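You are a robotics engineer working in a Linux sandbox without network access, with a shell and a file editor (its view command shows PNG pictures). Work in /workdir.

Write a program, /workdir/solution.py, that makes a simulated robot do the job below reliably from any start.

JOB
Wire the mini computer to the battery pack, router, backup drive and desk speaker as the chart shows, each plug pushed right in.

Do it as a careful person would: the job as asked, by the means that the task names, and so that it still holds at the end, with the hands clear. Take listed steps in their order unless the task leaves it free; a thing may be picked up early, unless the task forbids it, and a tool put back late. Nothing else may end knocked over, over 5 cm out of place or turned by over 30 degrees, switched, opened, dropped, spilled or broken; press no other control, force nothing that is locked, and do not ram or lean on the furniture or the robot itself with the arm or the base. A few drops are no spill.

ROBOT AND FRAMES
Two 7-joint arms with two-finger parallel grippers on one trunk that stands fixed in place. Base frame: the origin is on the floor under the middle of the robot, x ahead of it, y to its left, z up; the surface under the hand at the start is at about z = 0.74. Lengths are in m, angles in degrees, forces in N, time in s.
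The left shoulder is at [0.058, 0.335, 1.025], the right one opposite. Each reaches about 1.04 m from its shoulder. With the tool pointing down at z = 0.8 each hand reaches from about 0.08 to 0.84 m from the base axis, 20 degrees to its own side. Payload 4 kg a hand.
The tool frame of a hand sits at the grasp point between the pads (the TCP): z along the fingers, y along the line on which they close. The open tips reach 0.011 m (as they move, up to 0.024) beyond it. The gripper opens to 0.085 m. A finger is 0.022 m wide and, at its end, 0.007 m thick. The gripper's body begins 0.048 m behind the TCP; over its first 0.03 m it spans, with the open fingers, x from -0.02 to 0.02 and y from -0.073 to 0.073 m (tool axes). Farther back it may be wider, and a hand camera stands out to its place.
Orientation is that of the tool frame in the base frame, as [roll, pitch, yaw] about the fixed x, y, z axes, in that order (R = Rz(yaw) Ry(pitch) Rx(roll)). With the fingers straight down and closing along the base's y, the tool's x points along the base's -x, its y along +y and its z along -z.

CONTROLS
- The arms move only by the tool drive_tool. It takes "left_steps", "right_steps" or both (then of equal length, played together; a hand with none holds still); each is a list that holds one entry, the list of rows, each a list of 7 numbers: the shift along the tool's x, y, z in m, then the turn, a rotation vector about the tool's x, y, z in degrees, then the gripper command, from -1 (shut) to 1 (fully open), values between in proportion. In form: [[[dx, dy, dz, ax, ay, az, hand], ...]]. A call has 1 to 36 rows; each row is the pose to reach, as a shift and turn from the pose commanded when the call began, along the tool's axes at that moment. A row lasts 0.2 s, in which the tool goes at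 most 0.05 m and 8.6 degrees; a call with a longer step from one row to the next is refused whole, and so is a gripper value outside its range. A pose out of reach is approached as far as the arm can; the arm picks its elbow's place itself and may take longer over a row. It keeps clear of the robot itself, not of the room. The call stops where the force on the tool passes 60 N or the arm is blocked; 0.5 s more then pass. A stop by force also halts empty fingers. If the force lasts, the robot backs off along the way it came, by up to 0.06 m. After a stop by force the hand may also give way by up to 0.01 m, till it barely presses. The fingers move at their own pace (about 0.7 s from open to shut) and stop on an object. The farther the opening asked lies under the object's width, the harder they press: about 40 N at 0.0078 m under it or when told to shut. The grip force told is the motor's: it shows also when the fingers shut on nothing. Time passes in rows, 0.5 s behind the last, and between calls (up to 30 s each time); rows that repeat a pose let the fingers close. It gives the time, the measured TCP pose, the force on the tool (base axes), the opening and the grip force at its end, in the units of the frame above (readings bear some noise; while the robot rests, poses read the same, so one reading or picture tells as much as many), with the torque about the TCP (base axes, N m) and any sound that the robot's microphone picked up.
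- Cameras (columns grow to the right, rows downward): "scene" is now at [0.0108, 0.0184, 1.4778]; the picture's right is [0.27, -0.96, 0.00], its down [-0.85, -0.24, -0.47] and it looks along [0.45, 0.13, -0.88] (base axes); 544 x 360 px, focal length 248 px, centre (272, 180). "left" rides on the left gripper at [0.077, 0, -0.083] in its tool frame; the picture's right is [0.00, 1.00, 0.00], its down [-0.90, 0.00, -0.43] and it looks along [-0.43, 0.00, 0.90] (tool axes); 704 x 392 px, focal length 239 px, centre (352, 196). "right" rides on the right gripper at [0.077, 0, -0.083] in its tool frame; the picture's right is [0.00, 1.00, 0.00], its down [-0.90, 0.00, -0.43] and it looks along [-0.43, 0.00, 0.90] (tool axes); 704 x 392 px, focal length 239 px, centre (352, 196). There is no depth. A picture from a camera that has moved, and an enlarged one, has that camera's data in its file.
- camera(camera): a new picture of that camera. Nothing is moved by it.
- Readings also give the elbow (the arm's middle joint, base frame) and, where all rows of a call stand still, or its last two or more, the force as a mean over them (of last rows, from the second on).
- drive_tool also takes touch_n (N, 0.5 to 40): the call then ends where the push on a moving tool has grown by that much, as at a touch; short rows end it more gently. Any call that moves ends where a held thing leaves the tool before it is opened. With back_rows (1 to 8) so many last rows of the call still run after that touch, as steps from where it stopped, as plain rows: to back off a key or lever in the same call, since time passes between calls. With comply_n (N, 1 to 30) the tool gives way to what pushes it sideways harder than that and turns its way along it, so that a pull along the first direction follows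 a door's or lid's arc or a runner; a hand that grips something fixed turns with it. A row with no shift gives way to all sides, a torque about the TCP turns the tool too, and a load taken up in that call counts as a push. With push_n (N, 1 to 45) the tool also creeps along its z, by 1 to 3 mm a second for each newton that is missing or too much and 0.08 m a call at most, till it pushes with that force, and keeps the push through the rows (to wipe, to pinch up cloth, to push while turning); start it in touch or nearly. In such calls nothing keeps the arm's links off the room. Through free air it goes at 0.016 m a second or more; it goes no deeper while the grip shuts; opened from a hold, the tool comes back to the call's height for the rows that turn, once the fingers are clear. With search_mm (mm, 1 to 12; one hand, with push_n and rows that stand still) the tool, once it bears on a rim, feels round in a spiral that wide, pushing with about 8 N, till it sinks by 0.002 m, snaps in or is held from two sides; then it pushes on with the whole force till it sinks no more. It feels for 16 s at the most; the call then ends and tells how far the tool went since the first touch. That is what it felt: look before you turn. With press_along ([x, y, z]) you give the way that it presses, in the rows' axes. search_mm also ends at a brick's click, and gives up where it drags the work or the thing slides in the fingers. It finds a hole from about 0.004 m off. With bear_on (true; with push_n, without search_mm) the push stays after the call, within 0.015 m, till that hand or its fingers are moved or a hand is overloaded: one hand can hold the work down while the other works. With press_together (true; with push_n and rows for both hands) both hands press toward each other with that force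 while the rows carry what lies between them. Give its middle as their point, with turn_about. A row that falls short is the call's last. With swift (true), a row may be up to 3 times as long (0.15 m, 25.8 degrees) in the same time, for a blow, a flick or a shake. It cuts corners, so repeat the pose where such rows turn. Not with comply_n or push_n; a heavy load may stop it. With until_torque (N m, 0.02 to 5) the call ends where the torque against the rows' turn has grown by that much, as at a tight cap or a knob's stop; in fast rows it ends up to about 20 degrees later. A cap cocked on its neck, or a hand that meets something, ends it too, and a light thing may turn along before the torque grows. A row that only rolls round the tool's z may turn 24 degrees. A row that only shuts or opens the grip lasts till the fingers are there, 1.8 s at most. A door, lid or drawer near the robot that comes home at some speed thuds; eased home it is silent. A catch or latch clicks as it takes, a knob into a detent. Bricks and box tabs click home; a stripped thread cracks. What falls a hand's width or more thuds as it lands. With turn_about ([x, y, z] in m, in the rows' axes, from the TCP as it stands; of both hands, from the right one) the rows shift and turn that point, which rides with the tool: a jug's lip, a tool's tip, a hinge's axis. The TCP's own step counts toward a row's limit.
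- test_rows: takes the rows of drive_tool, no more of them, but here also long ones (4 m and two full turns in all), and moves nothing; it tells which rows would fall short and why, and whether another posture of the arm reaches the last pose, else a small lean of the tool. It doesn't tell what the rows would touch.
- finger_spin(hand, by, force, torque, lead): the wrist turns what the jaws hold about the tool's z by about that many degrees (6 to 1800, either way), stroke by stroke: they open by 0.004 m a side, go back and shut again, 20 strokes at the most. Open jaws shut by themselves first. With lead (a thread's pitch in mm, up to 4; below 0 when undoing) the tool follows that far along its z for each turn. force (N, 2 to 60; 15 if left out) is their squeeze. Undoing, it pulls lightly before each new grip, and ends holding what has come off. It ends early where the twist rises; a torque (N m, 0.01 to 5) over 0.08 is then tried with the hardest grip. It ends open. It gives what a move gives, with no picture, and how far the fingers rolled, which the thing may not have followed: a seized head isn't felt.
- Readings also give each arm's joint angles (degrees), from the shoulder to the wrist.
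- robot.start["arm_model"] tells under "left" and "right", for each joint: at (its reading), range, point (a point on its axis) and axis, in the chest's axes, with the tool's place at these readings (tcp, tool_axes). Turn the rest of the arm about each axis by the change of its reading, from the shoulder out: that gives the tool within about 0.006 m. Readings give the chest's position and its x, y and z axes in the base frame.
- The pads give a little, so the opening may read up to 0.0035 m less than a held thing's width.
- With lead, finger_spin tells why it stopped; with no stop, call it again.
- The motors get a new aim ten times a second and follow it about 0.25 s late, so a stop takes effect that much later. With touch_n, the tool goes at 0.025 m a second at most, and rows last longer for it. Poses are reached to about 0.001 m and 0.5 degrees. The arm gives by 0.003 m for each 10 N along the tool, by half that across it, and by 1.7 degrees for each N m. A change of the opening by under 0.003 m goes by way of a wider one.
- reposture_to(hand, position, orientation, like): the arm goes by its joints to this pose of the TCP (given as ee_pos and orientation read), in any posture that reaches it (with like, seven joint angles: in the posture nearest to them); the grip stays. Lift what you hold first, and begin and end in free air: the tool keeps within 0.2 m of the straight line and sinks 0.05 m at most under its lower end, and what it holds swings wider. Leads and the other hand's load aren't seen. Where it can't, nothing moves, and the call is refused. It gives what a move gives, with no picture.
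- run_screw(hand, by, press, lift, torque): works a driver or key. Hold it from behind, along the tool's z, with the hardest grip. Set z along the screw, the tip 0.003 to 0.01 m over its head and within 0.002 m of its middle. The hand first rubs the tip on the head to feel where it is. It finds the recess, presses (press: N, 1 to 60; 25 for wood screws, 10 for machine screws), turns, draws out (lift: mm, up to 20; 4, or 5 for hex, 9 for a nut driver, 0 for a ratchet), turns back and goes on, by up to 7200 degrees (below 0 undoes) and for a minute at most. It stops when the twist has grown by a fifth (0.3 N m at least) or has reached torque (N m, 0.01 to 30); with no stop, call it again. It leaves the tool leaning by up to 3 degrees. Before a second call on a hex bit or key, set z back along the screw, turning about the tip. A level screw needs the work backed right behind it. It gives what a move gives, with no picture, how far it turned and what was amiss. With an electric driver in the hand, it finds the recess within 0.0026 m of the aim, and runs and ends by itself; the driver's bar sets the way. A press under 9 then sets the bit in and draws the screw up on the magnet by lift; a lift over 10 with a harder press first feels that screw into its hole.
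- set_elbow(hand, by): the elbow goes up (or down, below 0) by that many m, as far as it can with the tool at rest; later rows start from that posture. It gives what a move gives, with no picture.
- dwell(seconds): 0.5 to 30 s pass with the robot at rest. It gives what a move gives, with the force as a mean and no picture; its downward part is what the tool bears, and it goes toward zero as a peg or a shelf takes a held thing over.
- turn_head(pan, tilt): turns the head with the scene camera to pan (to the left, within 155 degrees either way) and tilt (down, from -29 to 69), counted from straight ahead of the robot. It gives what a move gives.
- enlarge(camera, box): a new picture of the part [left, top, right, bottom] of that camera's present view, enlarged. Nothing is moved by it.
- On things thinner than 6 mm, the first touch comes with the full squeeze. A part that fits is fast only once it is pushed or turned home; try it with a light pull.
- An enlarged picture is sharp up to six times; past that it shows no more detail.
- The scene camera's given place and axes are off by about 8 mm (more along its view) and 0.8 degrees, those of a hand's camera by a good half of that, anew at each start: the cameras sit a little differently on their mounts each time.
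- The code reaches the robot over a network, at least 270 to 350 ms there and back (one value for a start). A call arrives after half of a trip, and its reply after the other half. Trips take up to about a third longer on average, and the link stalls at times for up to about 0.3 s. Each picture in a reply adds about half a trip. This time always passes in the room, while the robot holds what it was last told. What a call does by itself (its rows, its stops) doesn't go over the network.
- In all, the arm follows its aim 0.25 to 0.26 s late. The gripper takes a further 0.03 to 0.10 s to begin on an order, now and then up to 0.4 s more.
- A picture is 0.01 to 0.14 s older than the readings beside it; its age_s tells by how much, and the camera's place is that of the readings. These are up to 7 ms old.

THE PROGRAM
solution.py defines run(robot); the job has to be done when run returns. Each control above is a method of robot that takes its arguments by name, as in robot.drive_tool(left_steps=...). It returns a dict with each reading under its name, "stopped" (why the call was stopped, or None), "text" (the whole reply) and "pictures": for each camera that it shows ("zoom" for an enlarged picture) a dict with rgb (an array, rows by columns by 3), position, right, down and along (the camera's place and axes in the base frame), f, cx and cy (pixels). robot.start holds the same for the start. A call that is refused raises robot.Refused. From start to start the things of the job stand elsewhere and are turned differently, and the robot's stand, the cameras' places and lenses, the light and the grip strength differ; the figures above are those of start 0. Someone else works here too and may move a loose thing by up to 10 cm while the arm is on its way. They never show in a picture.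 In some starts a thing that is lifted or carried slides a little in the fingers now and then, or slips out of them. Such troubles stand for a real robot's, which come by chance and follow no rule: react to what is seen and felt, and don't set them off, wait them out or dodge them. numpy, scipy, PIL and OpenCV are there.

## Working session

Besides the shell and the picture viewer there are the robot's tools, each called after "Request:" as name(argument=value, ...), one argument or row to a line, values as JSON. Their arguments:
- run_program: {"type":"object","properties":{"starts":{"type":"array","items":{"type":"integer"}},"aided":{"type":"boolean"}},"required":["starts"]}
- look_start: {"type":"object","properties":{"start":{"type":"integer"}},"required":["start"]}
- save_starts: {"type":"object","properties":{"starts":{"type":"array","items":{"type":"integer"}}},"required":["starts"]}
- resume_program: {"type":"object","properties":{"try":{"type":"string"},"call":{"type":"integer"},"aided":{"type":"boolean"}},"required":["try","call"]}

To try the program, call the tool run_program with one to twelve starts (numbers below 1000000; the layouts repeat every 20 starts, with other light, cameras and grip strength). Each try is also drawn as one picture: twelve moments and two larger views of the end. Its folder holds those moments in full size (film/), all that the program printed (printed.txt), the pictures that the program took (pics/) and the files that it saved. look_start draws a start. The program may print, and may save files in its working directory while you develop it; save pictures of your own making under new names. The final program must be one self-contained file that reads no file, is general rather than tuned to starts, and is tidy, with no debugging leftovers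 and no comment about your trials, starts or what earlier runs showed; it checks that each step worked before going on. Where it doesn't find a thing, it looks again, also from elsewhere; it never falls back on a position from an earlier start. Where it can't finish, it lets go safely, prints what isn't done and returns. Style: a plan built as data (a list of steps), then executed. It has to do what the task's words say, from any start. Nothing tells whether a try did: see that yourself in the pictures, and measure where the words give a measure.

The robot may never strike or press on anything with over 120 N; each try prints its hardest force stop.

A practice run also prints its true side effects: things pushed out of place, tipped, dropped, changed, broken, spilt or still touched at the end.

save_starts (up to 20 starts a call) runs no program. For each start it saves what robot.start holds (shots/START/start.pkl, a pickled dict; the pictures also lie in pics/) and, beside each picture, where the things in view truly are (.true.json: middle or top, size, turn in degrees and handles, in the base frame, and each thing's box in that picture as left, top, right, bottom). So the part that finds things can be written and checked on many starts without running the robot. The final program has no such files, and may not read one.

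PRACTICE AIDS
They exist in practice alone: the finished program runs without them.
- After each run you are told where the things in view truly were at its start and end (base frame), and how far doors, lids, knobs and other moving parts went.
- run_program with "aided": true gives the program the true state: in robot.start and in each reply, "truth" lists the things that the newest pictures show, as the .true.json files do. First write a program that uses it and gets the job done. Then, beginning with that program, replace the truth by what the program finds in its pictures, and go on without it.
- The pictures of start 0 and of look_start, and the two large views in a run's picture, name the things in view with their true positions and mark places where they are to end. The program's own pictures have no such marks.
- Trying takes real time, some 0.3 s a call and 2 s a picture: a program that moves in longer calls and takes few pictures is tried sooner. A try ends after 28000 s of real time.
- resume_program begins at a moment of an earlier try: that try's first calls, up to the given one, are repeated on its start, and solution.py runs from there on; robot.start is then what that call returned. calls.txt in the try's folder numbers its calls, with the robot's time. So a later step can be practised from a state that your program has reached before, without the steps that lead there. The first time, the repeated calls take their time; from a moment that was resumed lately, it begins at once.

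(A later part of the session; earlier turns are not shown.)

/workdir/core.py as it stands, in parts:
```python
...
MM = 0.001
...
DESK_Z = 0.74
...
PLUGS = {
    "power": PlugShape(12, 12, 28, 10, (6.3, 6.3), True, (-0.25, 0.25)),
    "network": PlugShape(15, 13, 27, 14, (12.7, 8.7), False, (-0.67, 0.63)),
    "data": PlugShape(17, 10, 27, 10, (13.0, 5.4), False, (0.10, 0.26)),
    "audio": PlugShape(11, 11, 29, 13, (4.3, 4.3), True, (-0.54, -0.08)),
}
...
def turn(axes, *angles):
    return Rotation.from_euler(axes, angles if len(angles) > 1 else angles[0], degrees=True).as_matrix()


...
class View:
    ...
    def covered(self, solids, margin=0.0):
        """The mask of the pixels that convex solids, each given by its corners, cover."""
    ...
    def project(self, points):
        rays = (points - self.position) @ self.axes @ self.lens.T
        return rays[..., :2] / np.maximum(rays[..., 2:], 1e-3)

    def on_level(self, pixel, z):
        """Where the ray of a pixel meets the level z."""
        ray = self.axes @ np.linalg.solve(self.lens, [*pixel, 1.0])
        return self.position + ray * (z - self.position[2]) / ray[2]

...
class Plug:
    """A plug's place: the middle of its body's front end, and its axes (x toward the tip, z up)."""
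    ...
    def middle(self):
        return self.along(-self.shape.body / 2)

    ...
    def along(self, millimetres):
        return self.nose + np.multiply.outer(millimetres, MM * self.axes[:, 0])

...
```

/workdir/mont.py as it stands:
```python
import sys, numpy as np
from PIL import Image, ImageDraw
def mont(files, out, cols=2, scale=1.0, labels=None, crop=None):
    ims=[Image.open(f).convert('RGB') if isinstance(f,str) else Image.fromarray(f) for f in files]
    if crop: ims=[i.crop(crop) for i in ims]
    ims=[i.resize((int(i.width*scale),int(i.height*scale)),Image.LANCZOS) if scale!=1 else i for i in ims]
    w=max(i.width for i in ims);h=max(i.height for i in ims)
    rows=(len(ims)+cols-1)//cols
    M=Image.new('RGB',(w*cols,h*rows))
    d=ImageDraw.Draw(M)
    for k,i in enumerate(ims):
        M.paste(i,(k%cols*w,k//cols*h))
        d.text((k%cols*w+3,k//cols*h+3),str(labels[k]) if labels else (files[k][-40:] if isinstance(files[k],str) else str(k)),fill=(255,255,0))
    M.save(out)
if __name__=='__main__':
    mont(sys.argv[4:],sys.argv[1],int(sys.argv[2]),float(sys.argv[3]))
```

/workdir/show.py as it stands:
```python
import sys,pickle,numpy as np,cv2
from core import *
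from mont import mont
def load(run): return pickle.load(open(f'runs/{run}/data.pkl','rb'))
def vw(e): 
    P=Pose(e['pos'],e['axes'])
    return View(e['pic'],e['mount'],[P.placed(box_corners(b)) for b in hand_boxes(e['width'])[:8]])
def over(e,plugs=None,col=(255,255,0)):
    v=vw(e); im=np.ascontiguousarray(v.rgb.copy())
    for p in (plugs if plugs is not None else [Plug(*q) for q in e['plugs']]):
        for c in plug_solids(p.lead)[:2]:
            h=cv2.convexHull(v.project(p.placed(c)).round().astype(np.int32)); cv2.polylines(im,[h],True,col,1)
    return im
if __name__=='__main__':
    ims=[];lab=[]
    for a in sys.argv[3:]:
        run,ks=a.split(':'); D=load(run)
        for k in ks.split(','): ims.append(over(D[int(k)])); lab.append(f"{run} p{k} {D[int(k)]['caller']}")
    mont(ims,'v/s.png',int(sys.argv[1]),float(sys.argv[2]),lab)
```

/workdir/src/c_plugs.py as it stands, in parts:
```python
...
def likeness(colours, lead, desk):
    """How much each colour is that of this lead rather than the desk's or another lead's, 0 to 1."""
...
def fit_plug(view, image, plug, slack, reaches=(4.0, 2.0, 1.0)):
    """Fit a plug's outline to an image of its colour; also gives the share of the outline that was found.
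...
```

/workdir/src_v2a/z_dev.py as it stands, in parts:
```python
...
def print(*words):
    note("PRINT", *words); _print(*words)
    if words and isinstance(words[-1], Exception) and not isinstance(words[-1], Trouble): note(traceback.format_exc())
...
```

```bash
cd /workdir && python3 brief.py 015 | cut -c1-200; grep -n "network\|NET\|LAN\|inhand\|PUSH\|SLIDE\|PRINT\|gripped" runs/015_start46/log.txt | grep -v spotted | cut -c1-230
```

```text
== 015_start25 649s 330 calls cal ['12 0.0438', '20 0.0579'] loc>=0.75 inhand sh>=0.68 dx<=1.5 dp<=3.3 seat sh>=1.00 dx -0.4..1.3 ey 1.0 slides 2
   true last8: along -2.1..1.0 side<=1.1 yaw<=1 tilt<=1 Done: 
== 015_start31 613s 306 calls cal ['20 0.131', '20 0.0462'] loc>=0.78 inhand sh>=0.67 dx<=1.3 dp<=3.1 seat sh>=0.99 dx -1.5..0.6 ey 0.4 slides 0
   true last8: along -2.5..1.2 side<=1.8 yaw<=3 tilt<=2 Done: 
== 015_start32 740s 379 calls cal ['20 0.0682', '20 0.0758'] loc>=0.77 inhand sh>=0.74 dx<=1.3 dp<=4.2 seat sh>=0.97 dx -0.8..1.3 ey 0.1 slides 4
   true last8: along -1.5..1.0 side<=1.3 yaw<=4 tilt<=3 Done: 
   c157 p36 PRINT wire network - the network plug is no longer where it was seen
== 015_start33 628s 300 calls cal ['19 0.0515', '20 0.0279'] loc>=0.74 inhand sh>=0.80 dx<=1.0 dp<=1.5 seat sh>=0.99 dx -1.3..0.8 ey -0.1 slides 0
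   true last8: along -2.5..0.6 side<=0.8 yaw<=1 tilt<=1 Done: 
== 015_start34 689s 344 calls cal ['20 0.0784', '20 0.0789'] loc>=0.69 inhand sh>=0.75 dx<=1.6 dp<=1.3 seat sh>=1.00 dx -0.6..1.0 ey 0.7 slides 3
   true last8: along -3.2..1.0 side<=1.3 yaw<=1 tilt<=4 Done: 
== 015_start35 640s 321 calls cal ['20 0.0752', '20 0.0826'] loc>=0.72 inhand sh>=0.61 dx<=1.2 dp<=3.0 seat sh>=0.97 dx -0.6..1.4 ey 0.3 slides 1
   true last8: along -1.9..0.7 side<=1.4 yaw<=2 tilt<=1 Done: 
== 015_start36 676s 334 calls cal ['20 0.0801', '19 0.0816'] loc>=0.74 inhand sh>=0.70 dx<=1.6 dp<=0.9 seat sh>=0.97 dx -1.5..1.0 ey 0.3 slides 2
   true last8: along -2.6..0.7 side<=1.3 yaw<=3 tilt<=1 Done: 
== 015_start37 660s 319 calls cal ['18 0.0405', '20 0.119'] loc>=0.74 inhand sh>=0.64 dx<=1.2 dp<=2.2 seat sh>=1.00 dx -1.7..1.1 ey 0.1 slides 1
   true last8: along -2.7..0.6 side<=0.8 yaw<=3 tilt<=1 Done: 
== 015_start38 656s 321 calls cal ['20 0.0668', '20 0.073'] loc>=0.77 inhand sh>=0.67 dx<=1.3 dp<=2.0 seat sh>=0.97 dx -1.6..0.9 ey -0.3 slides 1
   true last8: along -2.7..0.8 side<=1.2 yaw<=1 tilt<=1 Done: 
== 015_start39 676s 330 calls cal ['19 0.0447', '20 0.063'] loc>=0.73 inhand sh>=0.68 dx<=1.2 dp<=1.3 seat sh>=0.99 dx -1.3..1.4 ey -0.3 slides 2
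   true last8: along -2.6..1.4 side<=1.0 yaw<=1 tilt<=2 Done: 
   c230 p54 can't take
== 015_start46 976s 484 calls cal ['20 0.0828', '20 0.0388'] loc>=0.70 inhand sh>=0.59 dx<=2.0 dp<=11.5 seat sh>=0.96 dx -2.1..0.8 ey -1.3 slides 7
   true last8: along -3.0..0.0 side<=1.1 yaw<=2 tilt<=3 Not do
   c45 p18 PRINT wire power - the fingers came down on something
   c243 p53 !! heard: pop
   c415 p85 PRINT recheck network - the network plug has shifted in the fingers
   c442 p91 PRINT recheck network - the network plug has shifted in the fingers
   c470 p97 PRINT recheck network - the network plug has shifted in the fingers
   c484 p101 PRINT Not done: the network plug is not in the mini computer's NET socket
== 015_start48 704s 359 calls cal ['20 0.0788', '20 0.0486'] loc>=0.76 inhand sh>=0.78 dx<=0.7 dp<=2.7 seat sh>=0.98 dx -0.4..0.7 ey -0.1 slides 4
   true last8: along -2.0..0.3 side<=0.7 yaw<=2 tilt<=0 Done: 
20:[39 118s p18] SLIDE by 12 back 16 spare -8.3 shift [ 0. 20.  0.] to spare 11.7
21:[45 129s p18] PRINT wire power - the fingers came down on something
37:[60 163s p24] SLIDE by 12 back 16 spare 52.7 shift [ 0. 20.  0.] to spare 72.5
38:[67 176s p24] gripped 11.6 [ 0.6 -0.   0. ]
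43:[82 202s p26] gripped 12 [-0.2  0.1 -0.1]
44:[85 207s p27] inhand share 0.84 dx -1.1 dpitch 1.4 at [520.2 261.7 780.3] yaw -6.2 pitch 1.6 TRUE-est [-0.1 -0.7 -0.3] yaw 0.2 tilt 90
46:[93 221s p27] PUSH True n=6 F=11 [-3.4  0.3 -0.1] [-0.8 -0.1  0.3]1 [ 1.8  0.  -0.1]2 [ 3.2 -0.   0.2]4 [ 5.1 -0.   0.2]7 [6.3 0.  0.4]11 [10.2 -0.1  0.4]10
60:[104 243s p31] SLIDE by 4.5 back 56 spare 17.9 shift [ 5.1 26.9  0. ] to spare 15.7
61:[111 257s p31] gripped 2.9 [0.6 0.1 0.1]
66:[124 280s p33] gripped 12.3 [ 0.7 -0.4 -0.2]
67:[127 286s p34] inhand share 0.83 dx -0.7 dpitch 1.0 at [542.4  12.1 779.1] yaw 0.1 pitch 1.0 TRUE-est [-0.4 -1.1 -0.1] yaw -0.1 tilt 90
69:[137 303s p34] PUSH True n=6 F=10 [-3.4 -0.1 -0.2] [-0.2  0.5  0.3]-1 [ 2.   0.  -0.1]1 [3.3 0.1 0.1]2 [ 5.1 -0.1  0.3]6 [ 6.4 -0.   0.4]10 [10.1 -0.   0.5]8
79:[144 315s p36] EXAMINE router LAN False
84:[146 320s p37] EXAMINE mini computer NET False
90:[156 340s p40] gripped 15.3 [-0.1 -0.1  0.1]
91:[159 345s p41] inhand share 1.00 dx -0.2 dpitch -0.5 at [523.8  78.5 779. ] yaw 11.4 pitch -0.6 TRUE-est [ 0.  -0.9  0. ] yaw -0.4 tilt 89
93:[175 372s p41] PUSH True n=11 F=11 [-3.4  0.3  0.3] [-0.2 -0.2 -0.3]0 [ 2.3 -0.   0.1]0 [ 3.8 -0.4  0.1]3 [ 6.7 -0.4  0.2]4 [ 8.1 -0.4  0.3]7 [ 9.7 -0.9  0.6]9 [12.5 -2.6  0.4]9 [18.8 -3.3  0.5]5 [21.6 -3.5  0.5]6 [22.6 -3.6  0
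97:[180 379s p42] EXAMINE router LAN True at [571.3  80.8 780. ] yaw 16.0 pitch 0.0 TRUE-est [-1.  1.  0.] yaw -4.0 tilt 89
98:[180 379s p42] TRUEGAP router LAN [-0.9  2.   0. ] -4 -1
103:[182 384s p43] EXAMINE mini computer NET False
109:[192 406s p46] gripped 15.3 [0.8 1.  0.1]
110:[195 410s p47] inhand share 1.00 dx 0.6 dpitch 1.1 at [539.8 -27.7 779.6] yaw -0.1 pitch 1.1 TRUE-est [-0.8 -1.3  0.4] yaw 0.1 tilt 91
112:[207 429s p47] PUSH True n=7 F=10 [-2.4  0.2 -0.2] [-0.9 -0.4 -0.1]-0 [ 1.8  0.4 -0.1]-0 [ 3.9 -0.4 -0.3]1 [ 5.6 -0.5 -0.2]4 [ 8.2 -0.2 -0.4]6 [ 9.6 -0.3 -0.1]9 [13.  -0.4 -0.1]10
116:[212 436s p48] EXAMINE mini computer NET True at [572.9 -28.8 780. ] yaw 0.2 pitch 0.0 TRUE-est [-1.9 -1.2  0. ] yaw -0.2 tilt 90
117:[212 436s p48] TRUEGAP mini computer NET [-2.5  0.   0. ] 0 0
131:[221 462s p52] SLIDE by 4.5 back 61 spare -1.5 shift [  0. -30.   0.] to spare 14.1
132:[228 476s p52] gripped 3.4 [-0.1 -0.   0.1]
135:[235 488s p53] SLIDE by 4.5 back 79 spare -5.0 shift [-30.  60.   0.] to spare 16.3
136:[242 502s p53] gripped 3 [ 0.  -0.6 -0.1]
142:[258 530s p55] gripped 16.9 [0.6 0.5 0.2]
143:[258 530s p55] SLIDE by 17 back 16 spare 0.0 shift [  0. -30.   0.] to spare 14.0
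144:[262 537s p56] inhand share 0.59 dx -0.0 dpitch -0.2 at [542.5 -65.7 779.2] yaw -0.3 pitch -0.0 TRUE-est [ 1.5 -2.3 -0.2] yaw 0.3 tilt 90
146:[274 557s p56] PUSH True n=7 F=16 [-3.2 -0.8 -0.4] [-1.  -0.3 -0.4]-0 [1.5 0.6 0.1]0 [3.3 0.4 0.1]3 [4.4 0.5 0. ]6 [5.6 0.7 0.1]10 [7.7 0.5 0.4]11 [9.2 0.2 0.5]16
162:[291 591s p61] gripped 17.2 [ 0.7 -0.2  0. ]
163:[294 596s p62] inhand share 0.85 dx -0.2 dpitch 4.8 at [ 516.9 -258.4  780. ] yaw -6.4 pitch 4.9 TRUE-est [ 0.4 -2.6 -0. ] yaw 0.4 tilt 94
165:[302 610s p62] PUSH True n=6 F=10 [-2.5 -0.3  0. ] [-0.  0.  0.]-0 [ 1.6  0.1 -1. ]2 [ 2.7  0.3 -0.7]4 [ 3.6  0.  -0.5]6 [ 5.2  0.2 -0.6]10 [ 9.1  0.3 -0.4]9
186:[321 650s p68] gripped 10.8 [ 0.2  0.4 -0.1]
187:[324 655s p69] inhand share 0.82 dx -0.8 dpitch 0.3 at [ 523.9 -377.9  781. ] yaw -4.3 pitch 0.3 TRUE-est [ 0.8 -2.9 -0. ] yaw 0.3 tilt 90
189:[336 674s p69] PUSH True n=7 F=10 [-2.7 -0.6 -0.1] [-0.9  0.2  0.1]-0 [ 1.7 -0.4  0.2]-0 [ 3.9 -0.1  0.1]2 [ 6.4 -0.1  0.2]3 [ 8.4 -0.   0.2]6 [9.9 0.2 0.5]10 [13.8  0.1  0.5]9
205:[353 708s p74] gripped 10.8 [-0.  -0.4 -0.1]
206:[356 713s p75] inhand share 0.83 dx -1.4 dpitch -0.3 at [ 537.7 -105.8  780.2] yaw 0.3 pitch -0.5 TRUE-est [ 0.8 -2.3 -0.2] yaw -0.3 tilt 90
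208:[367 732s p75] PUSH True n=7 F=11 [-3.3 -0.  -0.3] [-1.   0.3 -0.1]1 [ 1.6 -0.2 -0.1]1 [3.6 0.1 0.3]2 [6.7 0.3 0.3]4 [8.9 0.4 0.5]7 [10.2  0.2  0.5]11 [13.5 -0.   0.5]10
227:[379 759s p79] EXAMINE router LAN True at [571.4  80.6 780. ] yaw 16.1 pitch 0.0 TRUE-est [-1.4  0.2  0. ] yaw -2.1 tilt 90
228:[379 759s p79] TRUEGAP router LAN [-1.2  1.1  0. ] -2 0
233:[381 764s p80] EXAMINE mini computer NET False
237:[385 772s p82] SLIDE by 4.5 back 55 spare 3.7 shift [-60.  10.   0.] to spare 18.2
238:[391 784s p82] gripped 1.8 [ 1.3  0.4 -0. ]
243:[405 808s p84] gripped 15.2 [ 0.1  1.2 -0.1]
244:[408 813s p85] inhand share 0.96 dx 0.4 dpitch -11.5 at [539.5 -28.3 779.5] yaw -0.1 pitch -11.4 TRUE-est [-4.9 -0.7  1.9] yaw 0.1 tilt 77
245:[415 826s p85] PRINT recheck network - the network plug has shifted in the fingers
249:[420 838s p86] EXAMINE router LAN True at [571.3  80.9 780. ] yaw 16.0 pitch 0.0 TRUE-est [-1.3 -0.1  0. ] yaw -2.0 tilt 90
250:[420 838s p86] TRUEGAP router LAN [-1.2  1.1  0. ] -2 0
255:[422 843s p87] EXAMINE mini computer NET False
261:[432 864s p90] gripped 15.2 [ 0.1 -0.7 -0. ]
262:[435 868s p91] inhand share 0.94 dx 0.3 dpitch -11.0 at [539.5 -28.6 780. ] yaw -0.1 pitch -11.0 TRUE-est [-5.  -1.4  2.5] yaw 0.1 tilt 78
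263:[442 882s p91] PRINT recheck network - the network plug has shifted in the fingers
267:[447 893s p92] EXAMINE router LAN True at [571.5  80.9 780. ] yaw 16.0 pitch 0.0 TRUE-est [-1.5 -0.1  0. ] yaw -2.0 tilt 90
268:[447 893s p92] TRUEGAP router LAN [-1.2  1.1  0. ] -2 0
273:[449 898s p93] EXAMINE mini computer NET False
279:[460 920s p96] gripped 15.1 [-0.5  0.3 -0. ]
280:[463 924s p97] inhand share 0.96 dx 2.0 dpitch -11.0 at [542.3 -28.4 779.9] yaw -0.4 pitch -10.9 TRUE-est [-4.6 -0.6  1.6] yaw 0.4 tilt 77
281:[470 938s p97] PRINT recheck network - the network plug has shifted in the fingers
302:[484 976s p101] PRINT Not done: the network plug is not in the mini computer's NET socket
```

```bash
cd /workdir && sed -n '125,146p' runs/015_start46/log.txt | cut -c1-200; python3 down.py 015_start46:18,31,52,53,54,82,83,89; cp v/s.png v/s1.png; python3 show.py 3 0.7 015_start46:84,85,86,87,90,91
```

```text
[217 451s p50] seatfit share 0.00 dx 0.0 dpitch 0.0 at [564.6 -67.7 780. ] yaw 0.0 pitch 0.0 TRUE-est [-67.5  27.8 -35. ] yaw 5.0 tilt 90
[217 451s p50] aim True [ 0.3 -0.2  0. ]
[217 451s p50] EXAMINE mini computer USB False
[219 456s p51] spotted data [(0.98, ([ 504., -118.]), 4), (0.94, ([497., -38.]), 6), (0.42, ([388., -41.]), 16), (0.4, ([440., -38.]), 171), (0.39, ([ 362., -141.]), -163), (0.35, ([367., -47.]), -178
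[221 462s p52] spotted data [(0.93, ([ 503., -118.]), 5), (0.75, ([498., -40.]), 1), (0.34, ([ 452., -117.]), 171)]
[221 462s p52] down spare -11.5 at [498.2 -39.9 745. ] yaw 1.3 pitch 0.0 TRUE-est [-1.2 -0.1  0. ] yaw 3.7 tilt 90
[221 462s p52] SLIDE by 4.5 back 61 spare -1.5 shift [  0. -30.   0.] to spare 14.1
[228 476s p52] gripped 3.4 [-0.1 -0.   0.1]
[235 488s p53] spotted data [(0.99, ([ 503., -118.]), 4), (0.97, ([501., -61.]), 9), (0.36, ([ 426., -120.]), 173)]
[235 488s p53] down spare -10.0 at [501.3 -61.3 745. ] yaw 9.0 pitch 0.0 TRUE-est [ 0.4 -1.8  0. ] yaw -0.0 tilt 90
[235 488s p53] SLIDE by 4.5 back 79 spare -5.0 shift [-30.  60.   0.] to spare 16.3
[242 502s p53] gripped 3 [ 0.  -0.6 -0.1]
[243 505s p53] !! heard: pop
[249 514s p54] spotted data [(0.75, ([472., -11.]), -4)]
[249 514s p54] down spare -7.4 at [472.2 -11.  745. ] yaw -3.8 pitch 0.0 TRUE-est [-0.1 -2.   0. ] yaw -0.2 tilt 90
[252 519s p55] spotted data [(0.78, ([472., -11.]), -4)]
[252 519s p55] close at [471.9 -11.2 745. ] yaw -3.9 pitch 0.0 TRUE-est [ 0.2 -1.8  0. ] yaw -0.1 tilt 90
[258 530s p55] gripped 16.9 [0.6 0.5 0.2]
[258 530s p55] SLIDE by 17 back 16 spare 0.0 shift [  0. -30.   0.] to spare 14.0
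[262 537s p56] inhand share 0.59 dx -0.0 dpitch -0.2 at [542.5 -65.7 779.2] yaw -0.3 pitch -0.0 TRUE-est [ 1.5 -2.3 -0.2] yaw 0.3 tilt 90
[262 537s p56] aim True [-1.1  0.3  0. ]
[274 557s p56] PUSH True n=7 F=16 [-3.2 -0.8 -0.4] [-1.  -0.3 -0.4]-0 [1.5 0.6 0.1]0 [3.3 0.4 0.1]3 [4.4 0.5 0. ]6 [5.6 0.7 0.1]10 [7.7 0.5 0.4]11 [9.2 0.2 0.5]16
```

View /workdir/v/s1.png

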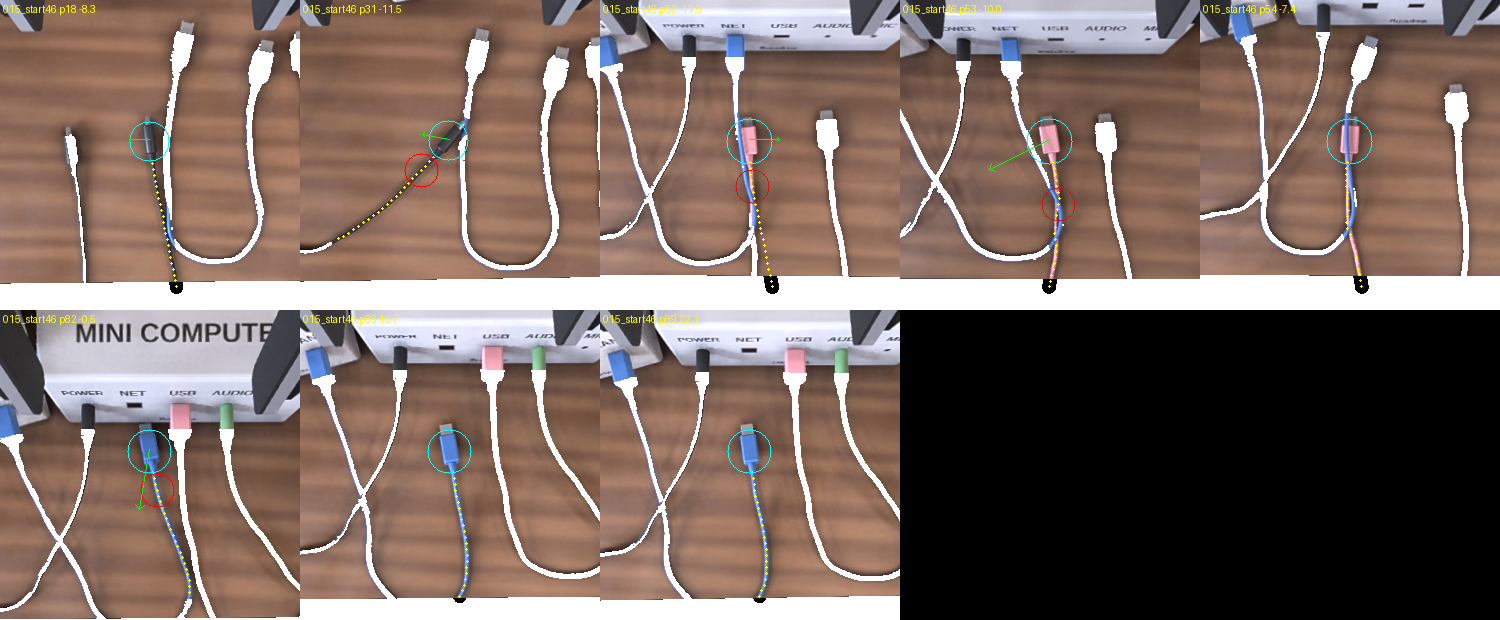

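View /workdir/v/s.png

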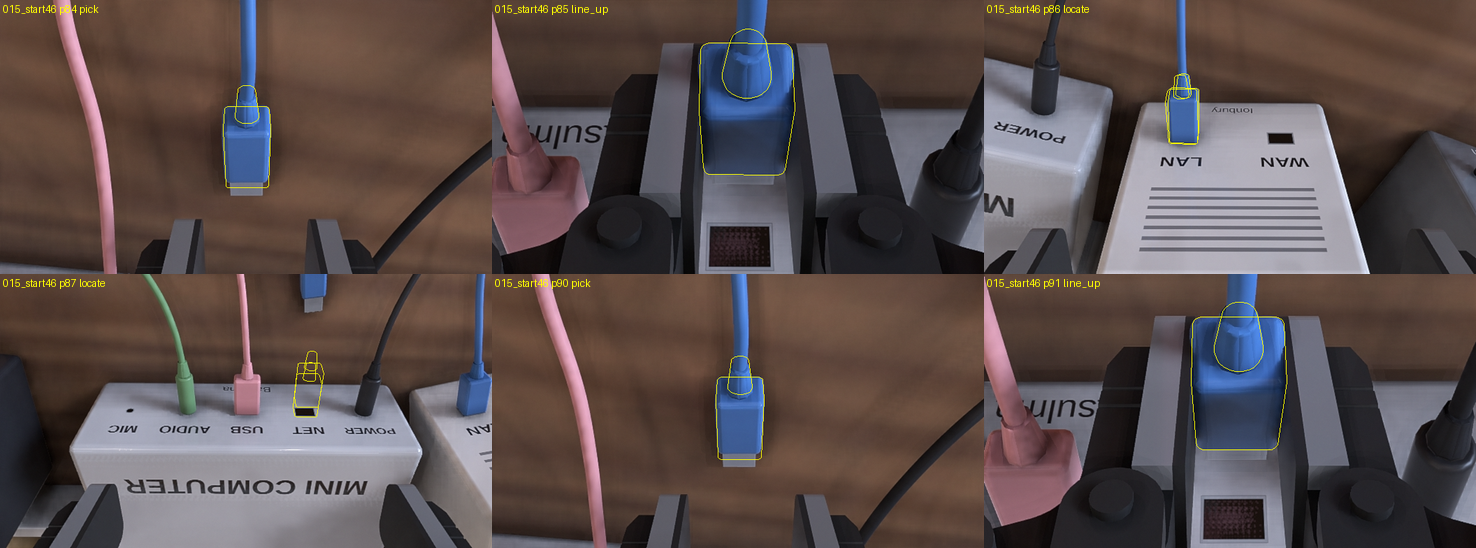

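```bash
cd /workdir && python3 - <<'EOF'
import pickle,numpy as np
np.set_printoptions(precision=1,suppress=True,linewidth=200)
C=pickle.load(open('runs/015_start46/calls.pkl','rb'))
for c in C[239:246]+C[399:416]+C[427:437]:
    r=c['reply']
    s='right' if c['n']<300 else 'left'
    if s+'_ee_pos' in r: print(c['n'],c['by'][-3:-1],np.array(r[s+'_ee_pos'])*1e3,r[s+'_orientation'],r[s+'_force'],r[s+'_ft_torque'],r[s+'_gripper_width'],r[s+'_finger_force'],(r['stopped'] or '')[:20], [l for l in r['text'].split('\n') if l.startswith('heard')])
EOF
grep -n "close at\|down spare" runs/015_start46/log.txt | tail -8 | cut -c1-200; ls runs/015_start46/film; python3 show.py 2 1 015_start46:81,88,100,101
```

```text
240 ['close_on', 'settle'] [436.6 -69.9 780.7] [-180.0, -0.1, 175.2] [-0.5, 0.5, 0.4] [-0.01, -0.02, 0.01] 0.0169 0.0  []
241 ['close_on', 'nudge'] [436.4 -70.2 764.2] [-180.0, -0.1, 175.2] [0.2, 0.0, 0.7] [0.01, 0.03, 0.0] 0.0169 0.0 stopped in row 10 (r []
242 ['close_on', 'grip'] [436.7 -71.1 764.1] [-180.0, -0.1, 175.2] [-0.3, -0.3, -0.9] [0.01, 0.0, 0.01] 0.003 42.7  []
243 ['drag', 'follow'] [406.   -9.7 771.7] [180.0, 0.1, 175.1] [-0.2, 1.3, 0.0] [-0.01, 0.02, -0.03] 0.003 42.2  ['heard: pop']
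244 ['set_down', 'nudge'] [405.9 -10.  764.1] [180.0, 0.1, 175.1] [-0.1, 0.3, 0.0] [0.0, 0.0, 0.0] 0.003 42.2 stopped in row 6 (ri []
245 ['let_go', 'nudge'] [406.   -9.9 764.1] [180.0, 0.1, 175.1] [-0.1, 0.2, -1.3] [0.01, 0.04, -0.02] 0.003 42.8  []
246 ['let_go', 'grip'] [406.  -10.  764.2] [180.0, 0.1, 175.1] [0.5, 0.4, 0.5] [-0.02, -0.01, 0.0] 0.0151 0.0  []
400 ['go', 'follow'] [491.8 -31.1 818. ] [179.7, 15.6, -170.5] [-0.2, 0.5, 0.7] [0.01, 0.0, -0.01] 0.0262 0.1  []
402 ['close_on', 'follow'] [495.4 -33.3 781.1] [179.9, 16.0, -170.4] [-1.1, 0.3, 0.4] [-0.02, 0.04, 0.01] 0.0262 0.0  []
403 ['close_on', 'settle'] [495.3 -31.2 783.2] [-179.9, 16.3, -170.0] [-0.6, -0.1, 0.0] [0.03, -0.01, -0.02] 0.0262 0.0  []
404 ['close_on', 'nudge'] [495.3 -30.9 765.8] [-179.9, 16.2, -170.0] [0.1, 0.4, 1.7] [-0.02, 0.02, -0.02] 0.0267 0.0 stopped in row 10 (l []
405 ['close_on', 'grip'] [495.4 -30.6 766.2] [-180.0, 16.3, -170.0] [-0.2, 0.8, 1.7] [0.03, -0.02, -0.02] 0.0152 42.8  []
406 ['carry', 'follow'] [500.5 -29.3 827.8] [-179.8, 16.4, -179.8] [-0.2, -0.2, 0.2] [0.01, -0.05, -0.02] 0.0152 43.1  []
407 ['line_up', 'follow'] [530.2 -29.3 799.2] [-179.9, 16.4, -179.8] [-0.2, 0.0, -0.7] [-0.03, 0.01, 0.01] 0.0152 42.6  []
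409 ['put_back', 'follow'] [495.3 -29.7 800.1] [-179.9, 16.4, -179.8] [-0.1, 0.4, 0.0] [0.02, 0.0, 0.0] 0.0152 42.3  []
410 ['carry', 'follow'] [494.9 -29.9 826.8] [179.9, 16.1, -170.1] [0.3, -0.5, -0.2] [0.02, -0.02, 0.03] 0.0152 42.3  []
411 ['put_back', 'follow'] [495.9 -31.1 780.9] [179.9, 16.1, -170.2] [0.3, -0.6, -0.4] [-0.02, -0.02, 0.03] 0.0152 42.3  []
412 ['set_down', 'nudge'] [496.4 -30.7 766.5] [179.9, 16.2, -170.2] [-0.1, 0.0, 1.0] [0.0, -0.02, -0.02] 0.0152 42.1 stopped in row 9 (le []
413 ['let_go', 'nudge'] [496.5 -30.8 766.5] [179.9, 16.1, -170.2] [-0.2, 0.1, 1.1] [-0.02, 0.0, -0.03] 0.0152 43.4  []
414 ['let_go', 'grip'] [496.5 -30.8 766.5] [179.9, 16.1, -170.2] [-0.7, 0.7, 0.5] [0.0, 0.0, 0.03] 0.0278 0.2  []
415 ['let_go', 'follow'] [482.1 -33.  815.2] [179.9, 16.2, -170.2] [0.2, 0.4, 0.3] [-0.03, 0.01, -0.03] 0.0278 0.0  []
416 ['park', 'follow'] [ 448.9  466.9 1060. ] [-179.8, -0.1, -134.8] [-0.6, 0.6, -0.2] [0.01, 0.02, -0.01] 0.0278 0.1  []
428 ['go', 'follow'] [495.  -29.8 817.2] [-179.7, 16.0, -172.5] [0.7, 0.5, 0.2] [-0.03, 0.02, -0.01] 0.0274 0.1  []
430 ['close_on', 'follow'] [497.  -30.1 782.1] [179.8, 16.0, -172.6] [-0.2, -0.4, -0.5] [0.0, -0.04, -0.03] 0.0274 0.0  []
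431 ['close_on', 'nudge'] [497.1 -30.  765.9] [179.8, 16.0, -172.6] [0.1, 0.4, 0.9] [0.02, 0.0, 0.01] 0.0274 0.1 stopped in row 10 (l []
432 ['close_on', 'grip'] [497.2 -30.3 766.3] [179.9, 16.0, -172.6] [-0.3, -0.8, 1.8] [-0.05, 0.0, 0.0] 0.0152 42.9  []
433 ['carry', 'follow'] [500.5 -28.  827.5] [179.9, 16.1, -179.7] [-0.1, -0.5, -0.3] [0.01, -0.02, 0.0] 0.0152 43.2  []
434 ['line_up', 'follow'] [530.  -29.7 799.8] [179.9, 16.0, 179.9] [0.1, 0.2, -0.3] [-0.01, 0.01, 0.0] 0.0152 42.2  []
436 ['put_back', 'follow'] [494.7 -29.3 800. ] [179.8, 16.0, 179.8] [-0.9, 0.2, 0.8] [0.01, 0.0, -0.01] 0.0149 43.2  []
437 ['carry', 'follow'] [497.9 -31.2 827.9] [-180.0, 15.8, -172.5] [0.5, 0.1, -0.3] [0.01, -0.03, 0.03] 0.0149 42.7  []
204:[350 700s p74] close at [ 412.9 -262.5  745.5] yaw 39.2 pitch 0.0 TRUE-est [-0.2 -1.7  0.5] yaw -0.2 tilt 90
236:[385 772s p82] down spare -0.5 at [560.1 -41.6 746.5] yaw 10.1 pitch 0.0 TRUE-est [-1.1 -0.5  2.5] yaw -0.1 tilt 77
240:[398 796s p83] down spare 19.7 at [501.1 -30.8 746.5] yaw 9.6 pitch 0.0 TRUE-est [-1.3 -1.3  2.5] yaw 0.4 tilt 77
242:[401 800s p84] close at [504.3 -30.3 746.5] yaw 9.8 pitch 0.0 TRUE-est [-4.6 -1.3  2.5] yaw 0.2 tilt 77
258:[426 852s p89] down spare 22.3 at [503.5 -28.8 746.5] yaw 7.6 pitch 0.0 TRUE-est [-1.5 -0.3  2.5] yaw 0.4 tilt 77
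260:[429 857s p90] close at [506.2 -28.3 746.5] yaw 7.6 pitch 0.0 TRUE-est [-4.3 -0.4  2.5] yaw 0.4 tilt 77
276:[453 907s p95] down spare 23.4 at [503.9 -28.  746.5] yaw 6.9 pitch 0.0 TRUE-est [-1.1 -1.2  2.5] yaw 0.1 tilt 77
278:[456 911s p96] close at [504.2 -27.9 746.5] yaw 6.9 pitch 0.0 TRUE-est [-1.4 -1.2  2.5] yaw 0.1 tilt 77
00_0s.png
01_57s.png
02_94s.png
03_126s.png
04_187s.png
05_234s.png
06_324s.png
07_406s.png
08_559s.png
09_695s.png
10_903s.png
11_976s.png
```

View /workdir/v/s.png

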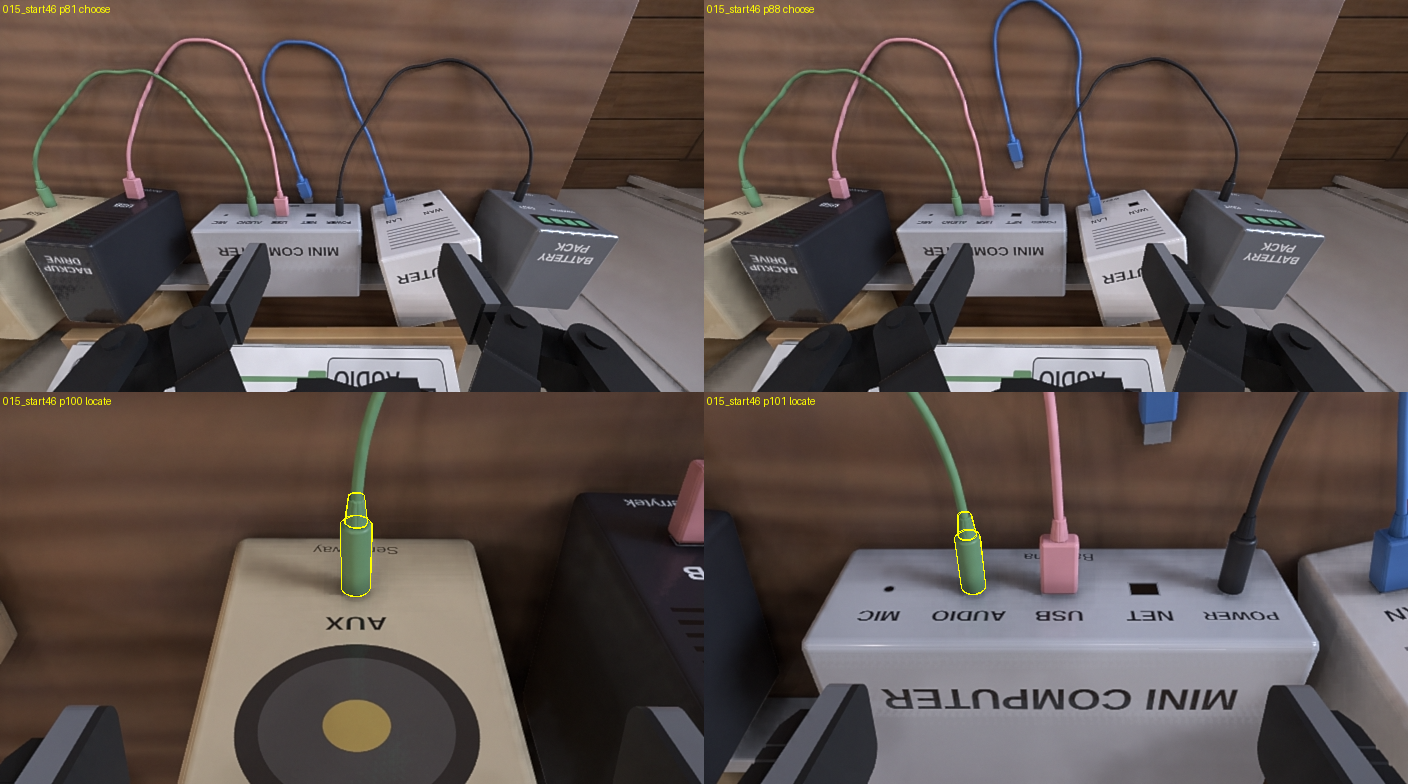

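```bash
cd /workdir
grep -h "close at" runs/01[345]*/log.txt | grep -o "tilt [0-9]*" | sort | uniq -c; grep -H "close at" runs/01[345]*/log.txt | grep -v "tilt \(89\|90\|91\)" | cut -c1-160; echo; grep -H -A1 "SLIDE" runs/01[345]*/log.txt | grep -v "^--" | paste - - | sed -e 's/runs.//g; s/.log.txt.//g' | awk '{ for(i=1;i<=NF;i++) if($i=="spare"){ if($(i+1)<1) print; break} }' | cut -c1-210; grep -h SLIDE runs/01[345]*/log.txt | wc -l
```

```text
      3 tilt 77
      2 tilt 89
    221 tilt 90
runs/015_start46/log.txt:[401 800s p84] close at [504.3 -30.3 746.5] yaw 9.8 pitch 0.0 TRUE-est [-4.6 -1.3  2.5] yaw 0.2 tilt 77
runs/015_start46/log.txt:[429 857s p90] close at [506.2 -28.3 746.5] yaw 7.6 pitch 0.0 TRUE-est [-4.3 -0.4  2.5] yaw 0.4 tilt 77
runs/015_start46/log.txt:[456 911s p96] close at [504.2 -27.9 746.5] yaw 6.9 pitch 0.0 TRUE-est [-1.4 -1.2  2.5] yaw 0.1 tilt 77

014_start26[198 380s p43] SLIDE by 4.5 back 73 spare -7.5 shift [-40.  50.   0.] to spare 14.7	014_start26[204 392s p43] gripped 3.8 [-0.4  0.2  0.1]
015_start39[287 570s p62] SLIDE by 11 back 16 spare 0.2 shift [ 40.2 -40.3   0. ] to spare 16.7	015_start39[291 579s p63] inhand share 0.97 dx -0.3 dpitch -1.3 at [469.2  -1.6 779.1] yaw -1.1 pitch -1.3 TRUE-es
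015_start46[39 118s p18] SLIDE by 12 back 16 spare -8.3 shift [ 0. 20.  0.] to spare 11.7	015_start46[45 129s p18] PRINT wire power - the fingers came down on something
015_start46[221 462s p52] SLIDE by 4.5 back 61 spare -1.5 shift [  0. -30.   0.] to spare 14.1	015_start46[228 476s p52] gripped 3.4 [-0.1 -0.   0.1]
015_start46[235 488s p53] SLIDE by 4.5 back 79 spare -5.0 shift [-30.  60.   0.] to spare 16.3	015_start46[242 502s p53] gripped 3 [ 0.  -0.6 -0.1]
015_start46[258 530s p55] SLIDE by 17 back 16 spare 0.0 shift [  0. -30.   0.] to spare 14.0	015_start46[262 537s p56] inhand share 0.59 dx -0.0 dpitch -0.2 at [542.5 -65.7 779.2] yaw -0.3 pitch -0.0 TRUE-est [
57
```

```bash
cd /workdir && python3 down.py 014_start26 015_start32 015_start48 015_start34; grep -n "SLIDE\|down spare\|PRINT" runs/015_start32/log.txt | cut -c1-150; sed -n '/p3[4-6]\]/p' runs/015_start32/log.txt | grep spotted | cut -c1-200
```

```text
16:[33 100s p15] down spare 53.8 at [503.6 251.8 746. ] yaw 1.3 pitch 0.0 TRUE-est [-0.6  0.2  0. ] yaw -0.3 tilt 90
35:[65 156s p21] down spare 54.3 at [507.1 170.1 746. ] yaw 5.6 pitch 0.0 TRUE-est [-0.1 -0.1  0. ] yaw 0.4 tilt 90
59:[100 218s p28] down spare 18.5 at [494.2 -70.4 746.5] yaw -3.8 pitch 0.0 TRUE-est [-0.2 -0.4 -0.5] yaw -0.2 tilt 90
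78:[129 270s p34] down spare -11.9 at [501.   10.3 746.5] yaw -9.7 pitch 0.0 TRUE-est [-1.  -0.2 -0.5] yaw -0.3 tilt 90
79:[129 270s p34] SLIDE by 4.5 back 61 spare 4.4 shift [-50. -10.   0.] to spare 16.3
82:[144 295s p35] down spare -11.6 at [481.3  23.9 746.5] yaw -1.8 pitch 0.0 TRUE-est [-0.3  0.1 -0.5] yaw -0.2 tilt 90
83:[144 295s p35] SLIDE by 4.5 back 55 spare 7.1 shift [-50. -20.   0.] to spare 24.8
86:[157 318s p36] PRINT wire network - the network plug is no longer where it was seen
94:[166 338s p39] down spare -1.6 at [484.7  64.5 746.5] yaw 26.2 pitch 0.0 TRUE-est [-0.7 -0.1 -0.5] yaw -0.2 tilt 90
95:[166 338s p39] SLIDE by 4.5 back 85 spare 5.3 shift [-20.  30.   0.] to spare 11.7
98:[179 360s p40] down spare 8.6 at [466.8  88.6 746.5] yaw 19.2 pitch 0.0 TRUE-est [-0.8 -0.  -0.5] yaw -0.2 tilt 90
122:[222 437s p47] down spare 46.9 at [ 488.6 -123.4  745. ] yaw -15.5 pitch 0.0 TRUE-est [-0.6  0.2  0. ] yaw -0.5 tilt 90
141:[252 491s p53] down spare 51.7 at [ 467.5 -200.8  745. ] yaw -19.4 pitch 0.0 TRUE-est [-0.7  0.6  0. ] yaw 0.4 tilt 90
165:[287 552s p60] down spare 52.9 at [ 391.  -312.   745.5] yaw 12.2 pitch 0.0 TRUE-est [ 0.7  0.5 -0.5] yaw -0.2 tilt 90
184:[316 605s p66] down spare -0.7 at [ 378.3 -231.1  745.5] yaw 60.1 pitch 0.0 TRUE-est [0.6 0.4 0.5] yaw -0.1 tilt 90
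185:[316 605s p66] SLIDE by 11 back 16 spare 12.7 shift [ 30.6 -30.6   0. ] to spare 13.8
188:[330 630s p67] down spare 6.8 at [ 410.3 -258.3  745.5] yaw 48.2 pitch 0.0 TRUE-est [0.7 1.  0.5] yaw -0.2 tilt 90
240:[379 740s p78] PRINT Done: all four leads are plugged in at both ends.
[129 270s p34] spotted network [(0.94, ([501.,  10.]), -10), (0.61, ([565., -36.]), -1), (0.36, ([429.,  28.]), 166), (0.31, ([514., -32.]), 170), (0.29, ([467., -43.]), 26), (0.28, ([426., -70.]), -1
[144 295s p35] spotted network [(0.9, ([481.,  24.]), -2), (0.31, ([534., -29.]), 23), (0.28, ([455., -53.]), -166), (0.27, ([402., -94.]), -139), (0.27, ([493., -34.]), 39)]
[157 318s p36] spotted network [(0.97, ([485.,  65.]), 27), (0.36, ([431., -73.]), -160), (0.33, ([509., -47.]), 3), (0.28, ([458., -52.]), -173)]
```

View /workdir/v/s.png

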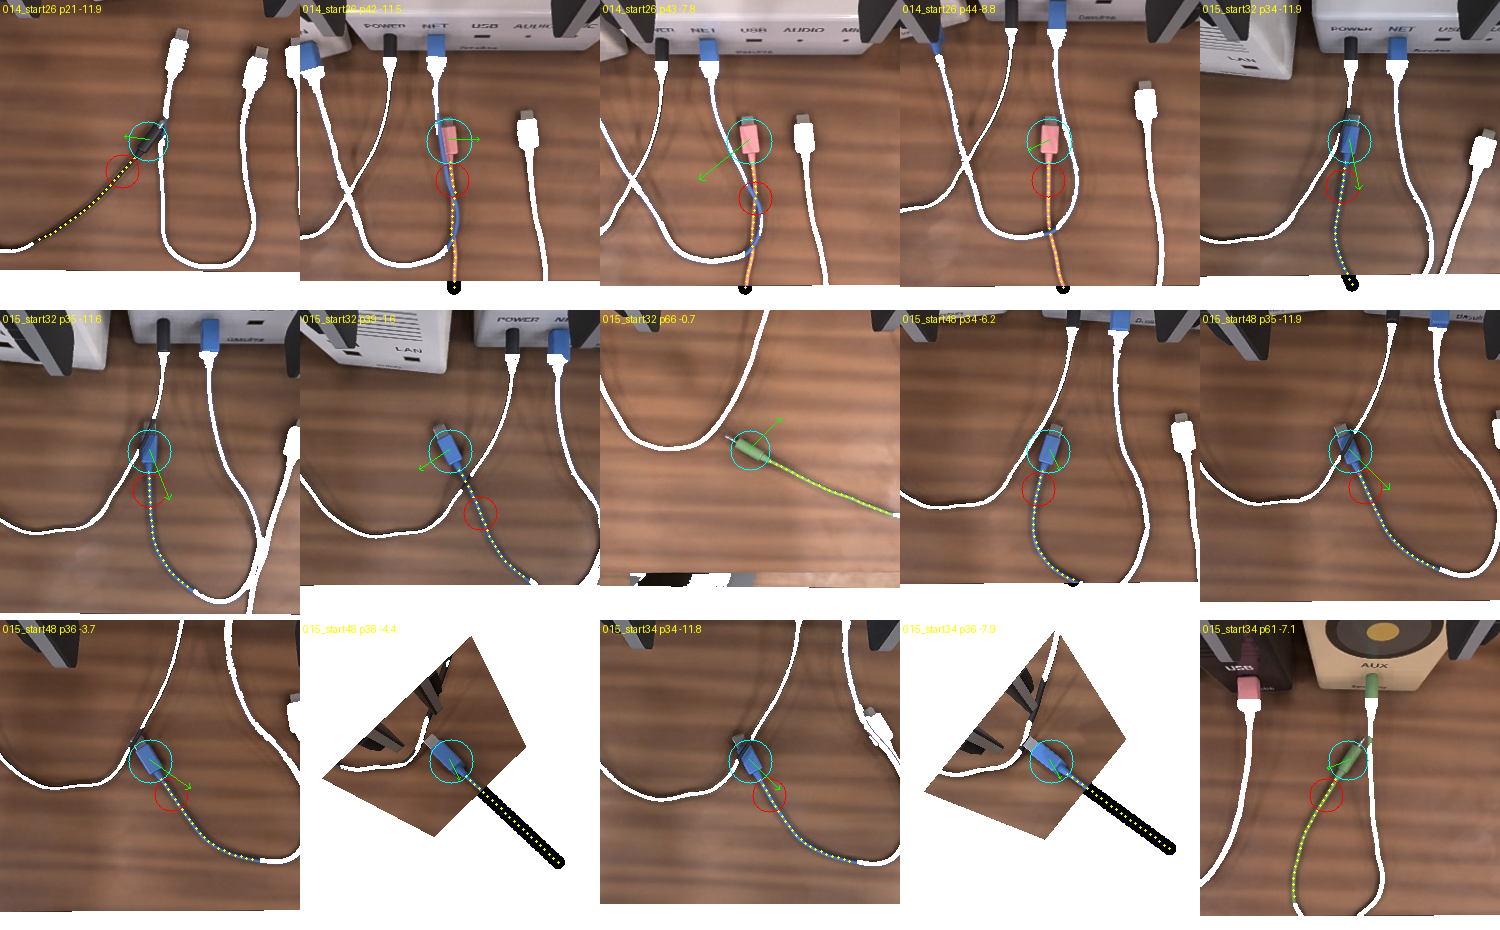

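```bash
cd /workdir && cat > t16.py <<'EOF'
from show import *
import glob,re,collections
from multiprocessing import Pool
def lying(lead, middle, yaw, pitch=0.0):
    shape = PLUGS[lead]
    axes = turn("yz", -pitch, yaw)
    lows = np.array([[shape.body / 2 + shape.tip, 0, -shape.hole[1] / 2+0.5], [shape.body / 2, 0, -shape.height / 2], [-shape.body / 2, 0, -shape.height / 2]])
    z = DESK_Z - (lows @ axes[2]).min() * MM
    return Plug(lead, np.array([middle[0], middle[1], z]) + shape.body * MM / 2 * axes[:, 0], axes)
def slant(view,image,plug,prior=8):
    for _ in range(3):
        fit,share=fit_plug(view,image,plug,(3,3,0,0,prior,5),(2.5,1.0))
        z=lying(plug.lead,fit.middle,fit.yaw,fit.pitch).middle[2]
        plug=lying(plug.lead,view.on_level(view.project(fit.middle),z),fit.yaw,fit.pitch)
    return plug,share
def do(run):
    out=[]
    for k,e in enumerate(load(run)):
        if e['caller']=='pick' and e['plugs']:
            v=vw(e); p=Plug(*e['plugs'][0]); 
            n=[x for x in e['notes'] if x.startswith('close')]
            if not n: continue
            tilt=int(n[0].split()[-1])
            im=likeness(v.colours,p.lead,e['desk'])*~v.covered(v.fingers,3*MM)
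            q,s=slant(v,im,p)
            T=[t for t in e['truth'] if t['name']==p.lead+' plug']; c=q.along((q.shape.tip-q.shape.body-q.shape.sleeve)/2)
            t=min(T,key=lambda t:np.linalg.norm(t['centre']-c))
            out.append((run,k,p.lead,tilt-90,q.pitch,s,(t['centre']-c)@turn('z',q.yaw)*1e3))
    return out
if __name__=='__main__':
    runs=[f.split('/')[1] for f in sorted(glob.glob('runs/01[345]*/data.pkl'))]
    R=sum(Pool(8).map(do,runs),[])
    for l in PLUGS:
        a=np.array([r[4] for r in R if r[2]==l and abs(r[3])<3]); print(l,len(a),np.percentile(a,[0,5,25,50,75,95,100]).round(1))
    for r in R:
        if abs(r[3])>2 or abs(r[4])>4: print(*r[:4],round(r[4],1),round(r[5],2),r[6].round(1))
EOF
nproc; time python3 t16.py
```

```text
2
power 56 [-2.3 -0.9  0.1  0.9  1.7  2.6  4. ]
network 55 [-0.6 -0.1  0.1  0.6  1.   1.5  1.6]
data 57 [-1.8 -1.4 -0.2  0.3  0.7  1.5  2.1]
audio 55 [-2.3 -2.2 -1.9 -1.6 -1.3 -1.1 -1. ]
015_start46 84 network -13 -13.4 1.0 [-0.4 -1.3 -0.7]
015_start46 90 network -13 -13.6 1.0 [ 0.  -0.4 -0.8]
015_start46 96 network -13 -13.7 1.0 [ 0.2 -1.1 -0.8]
real	0m59.703s
user	1m23.445s
sys	0m7.805s
```

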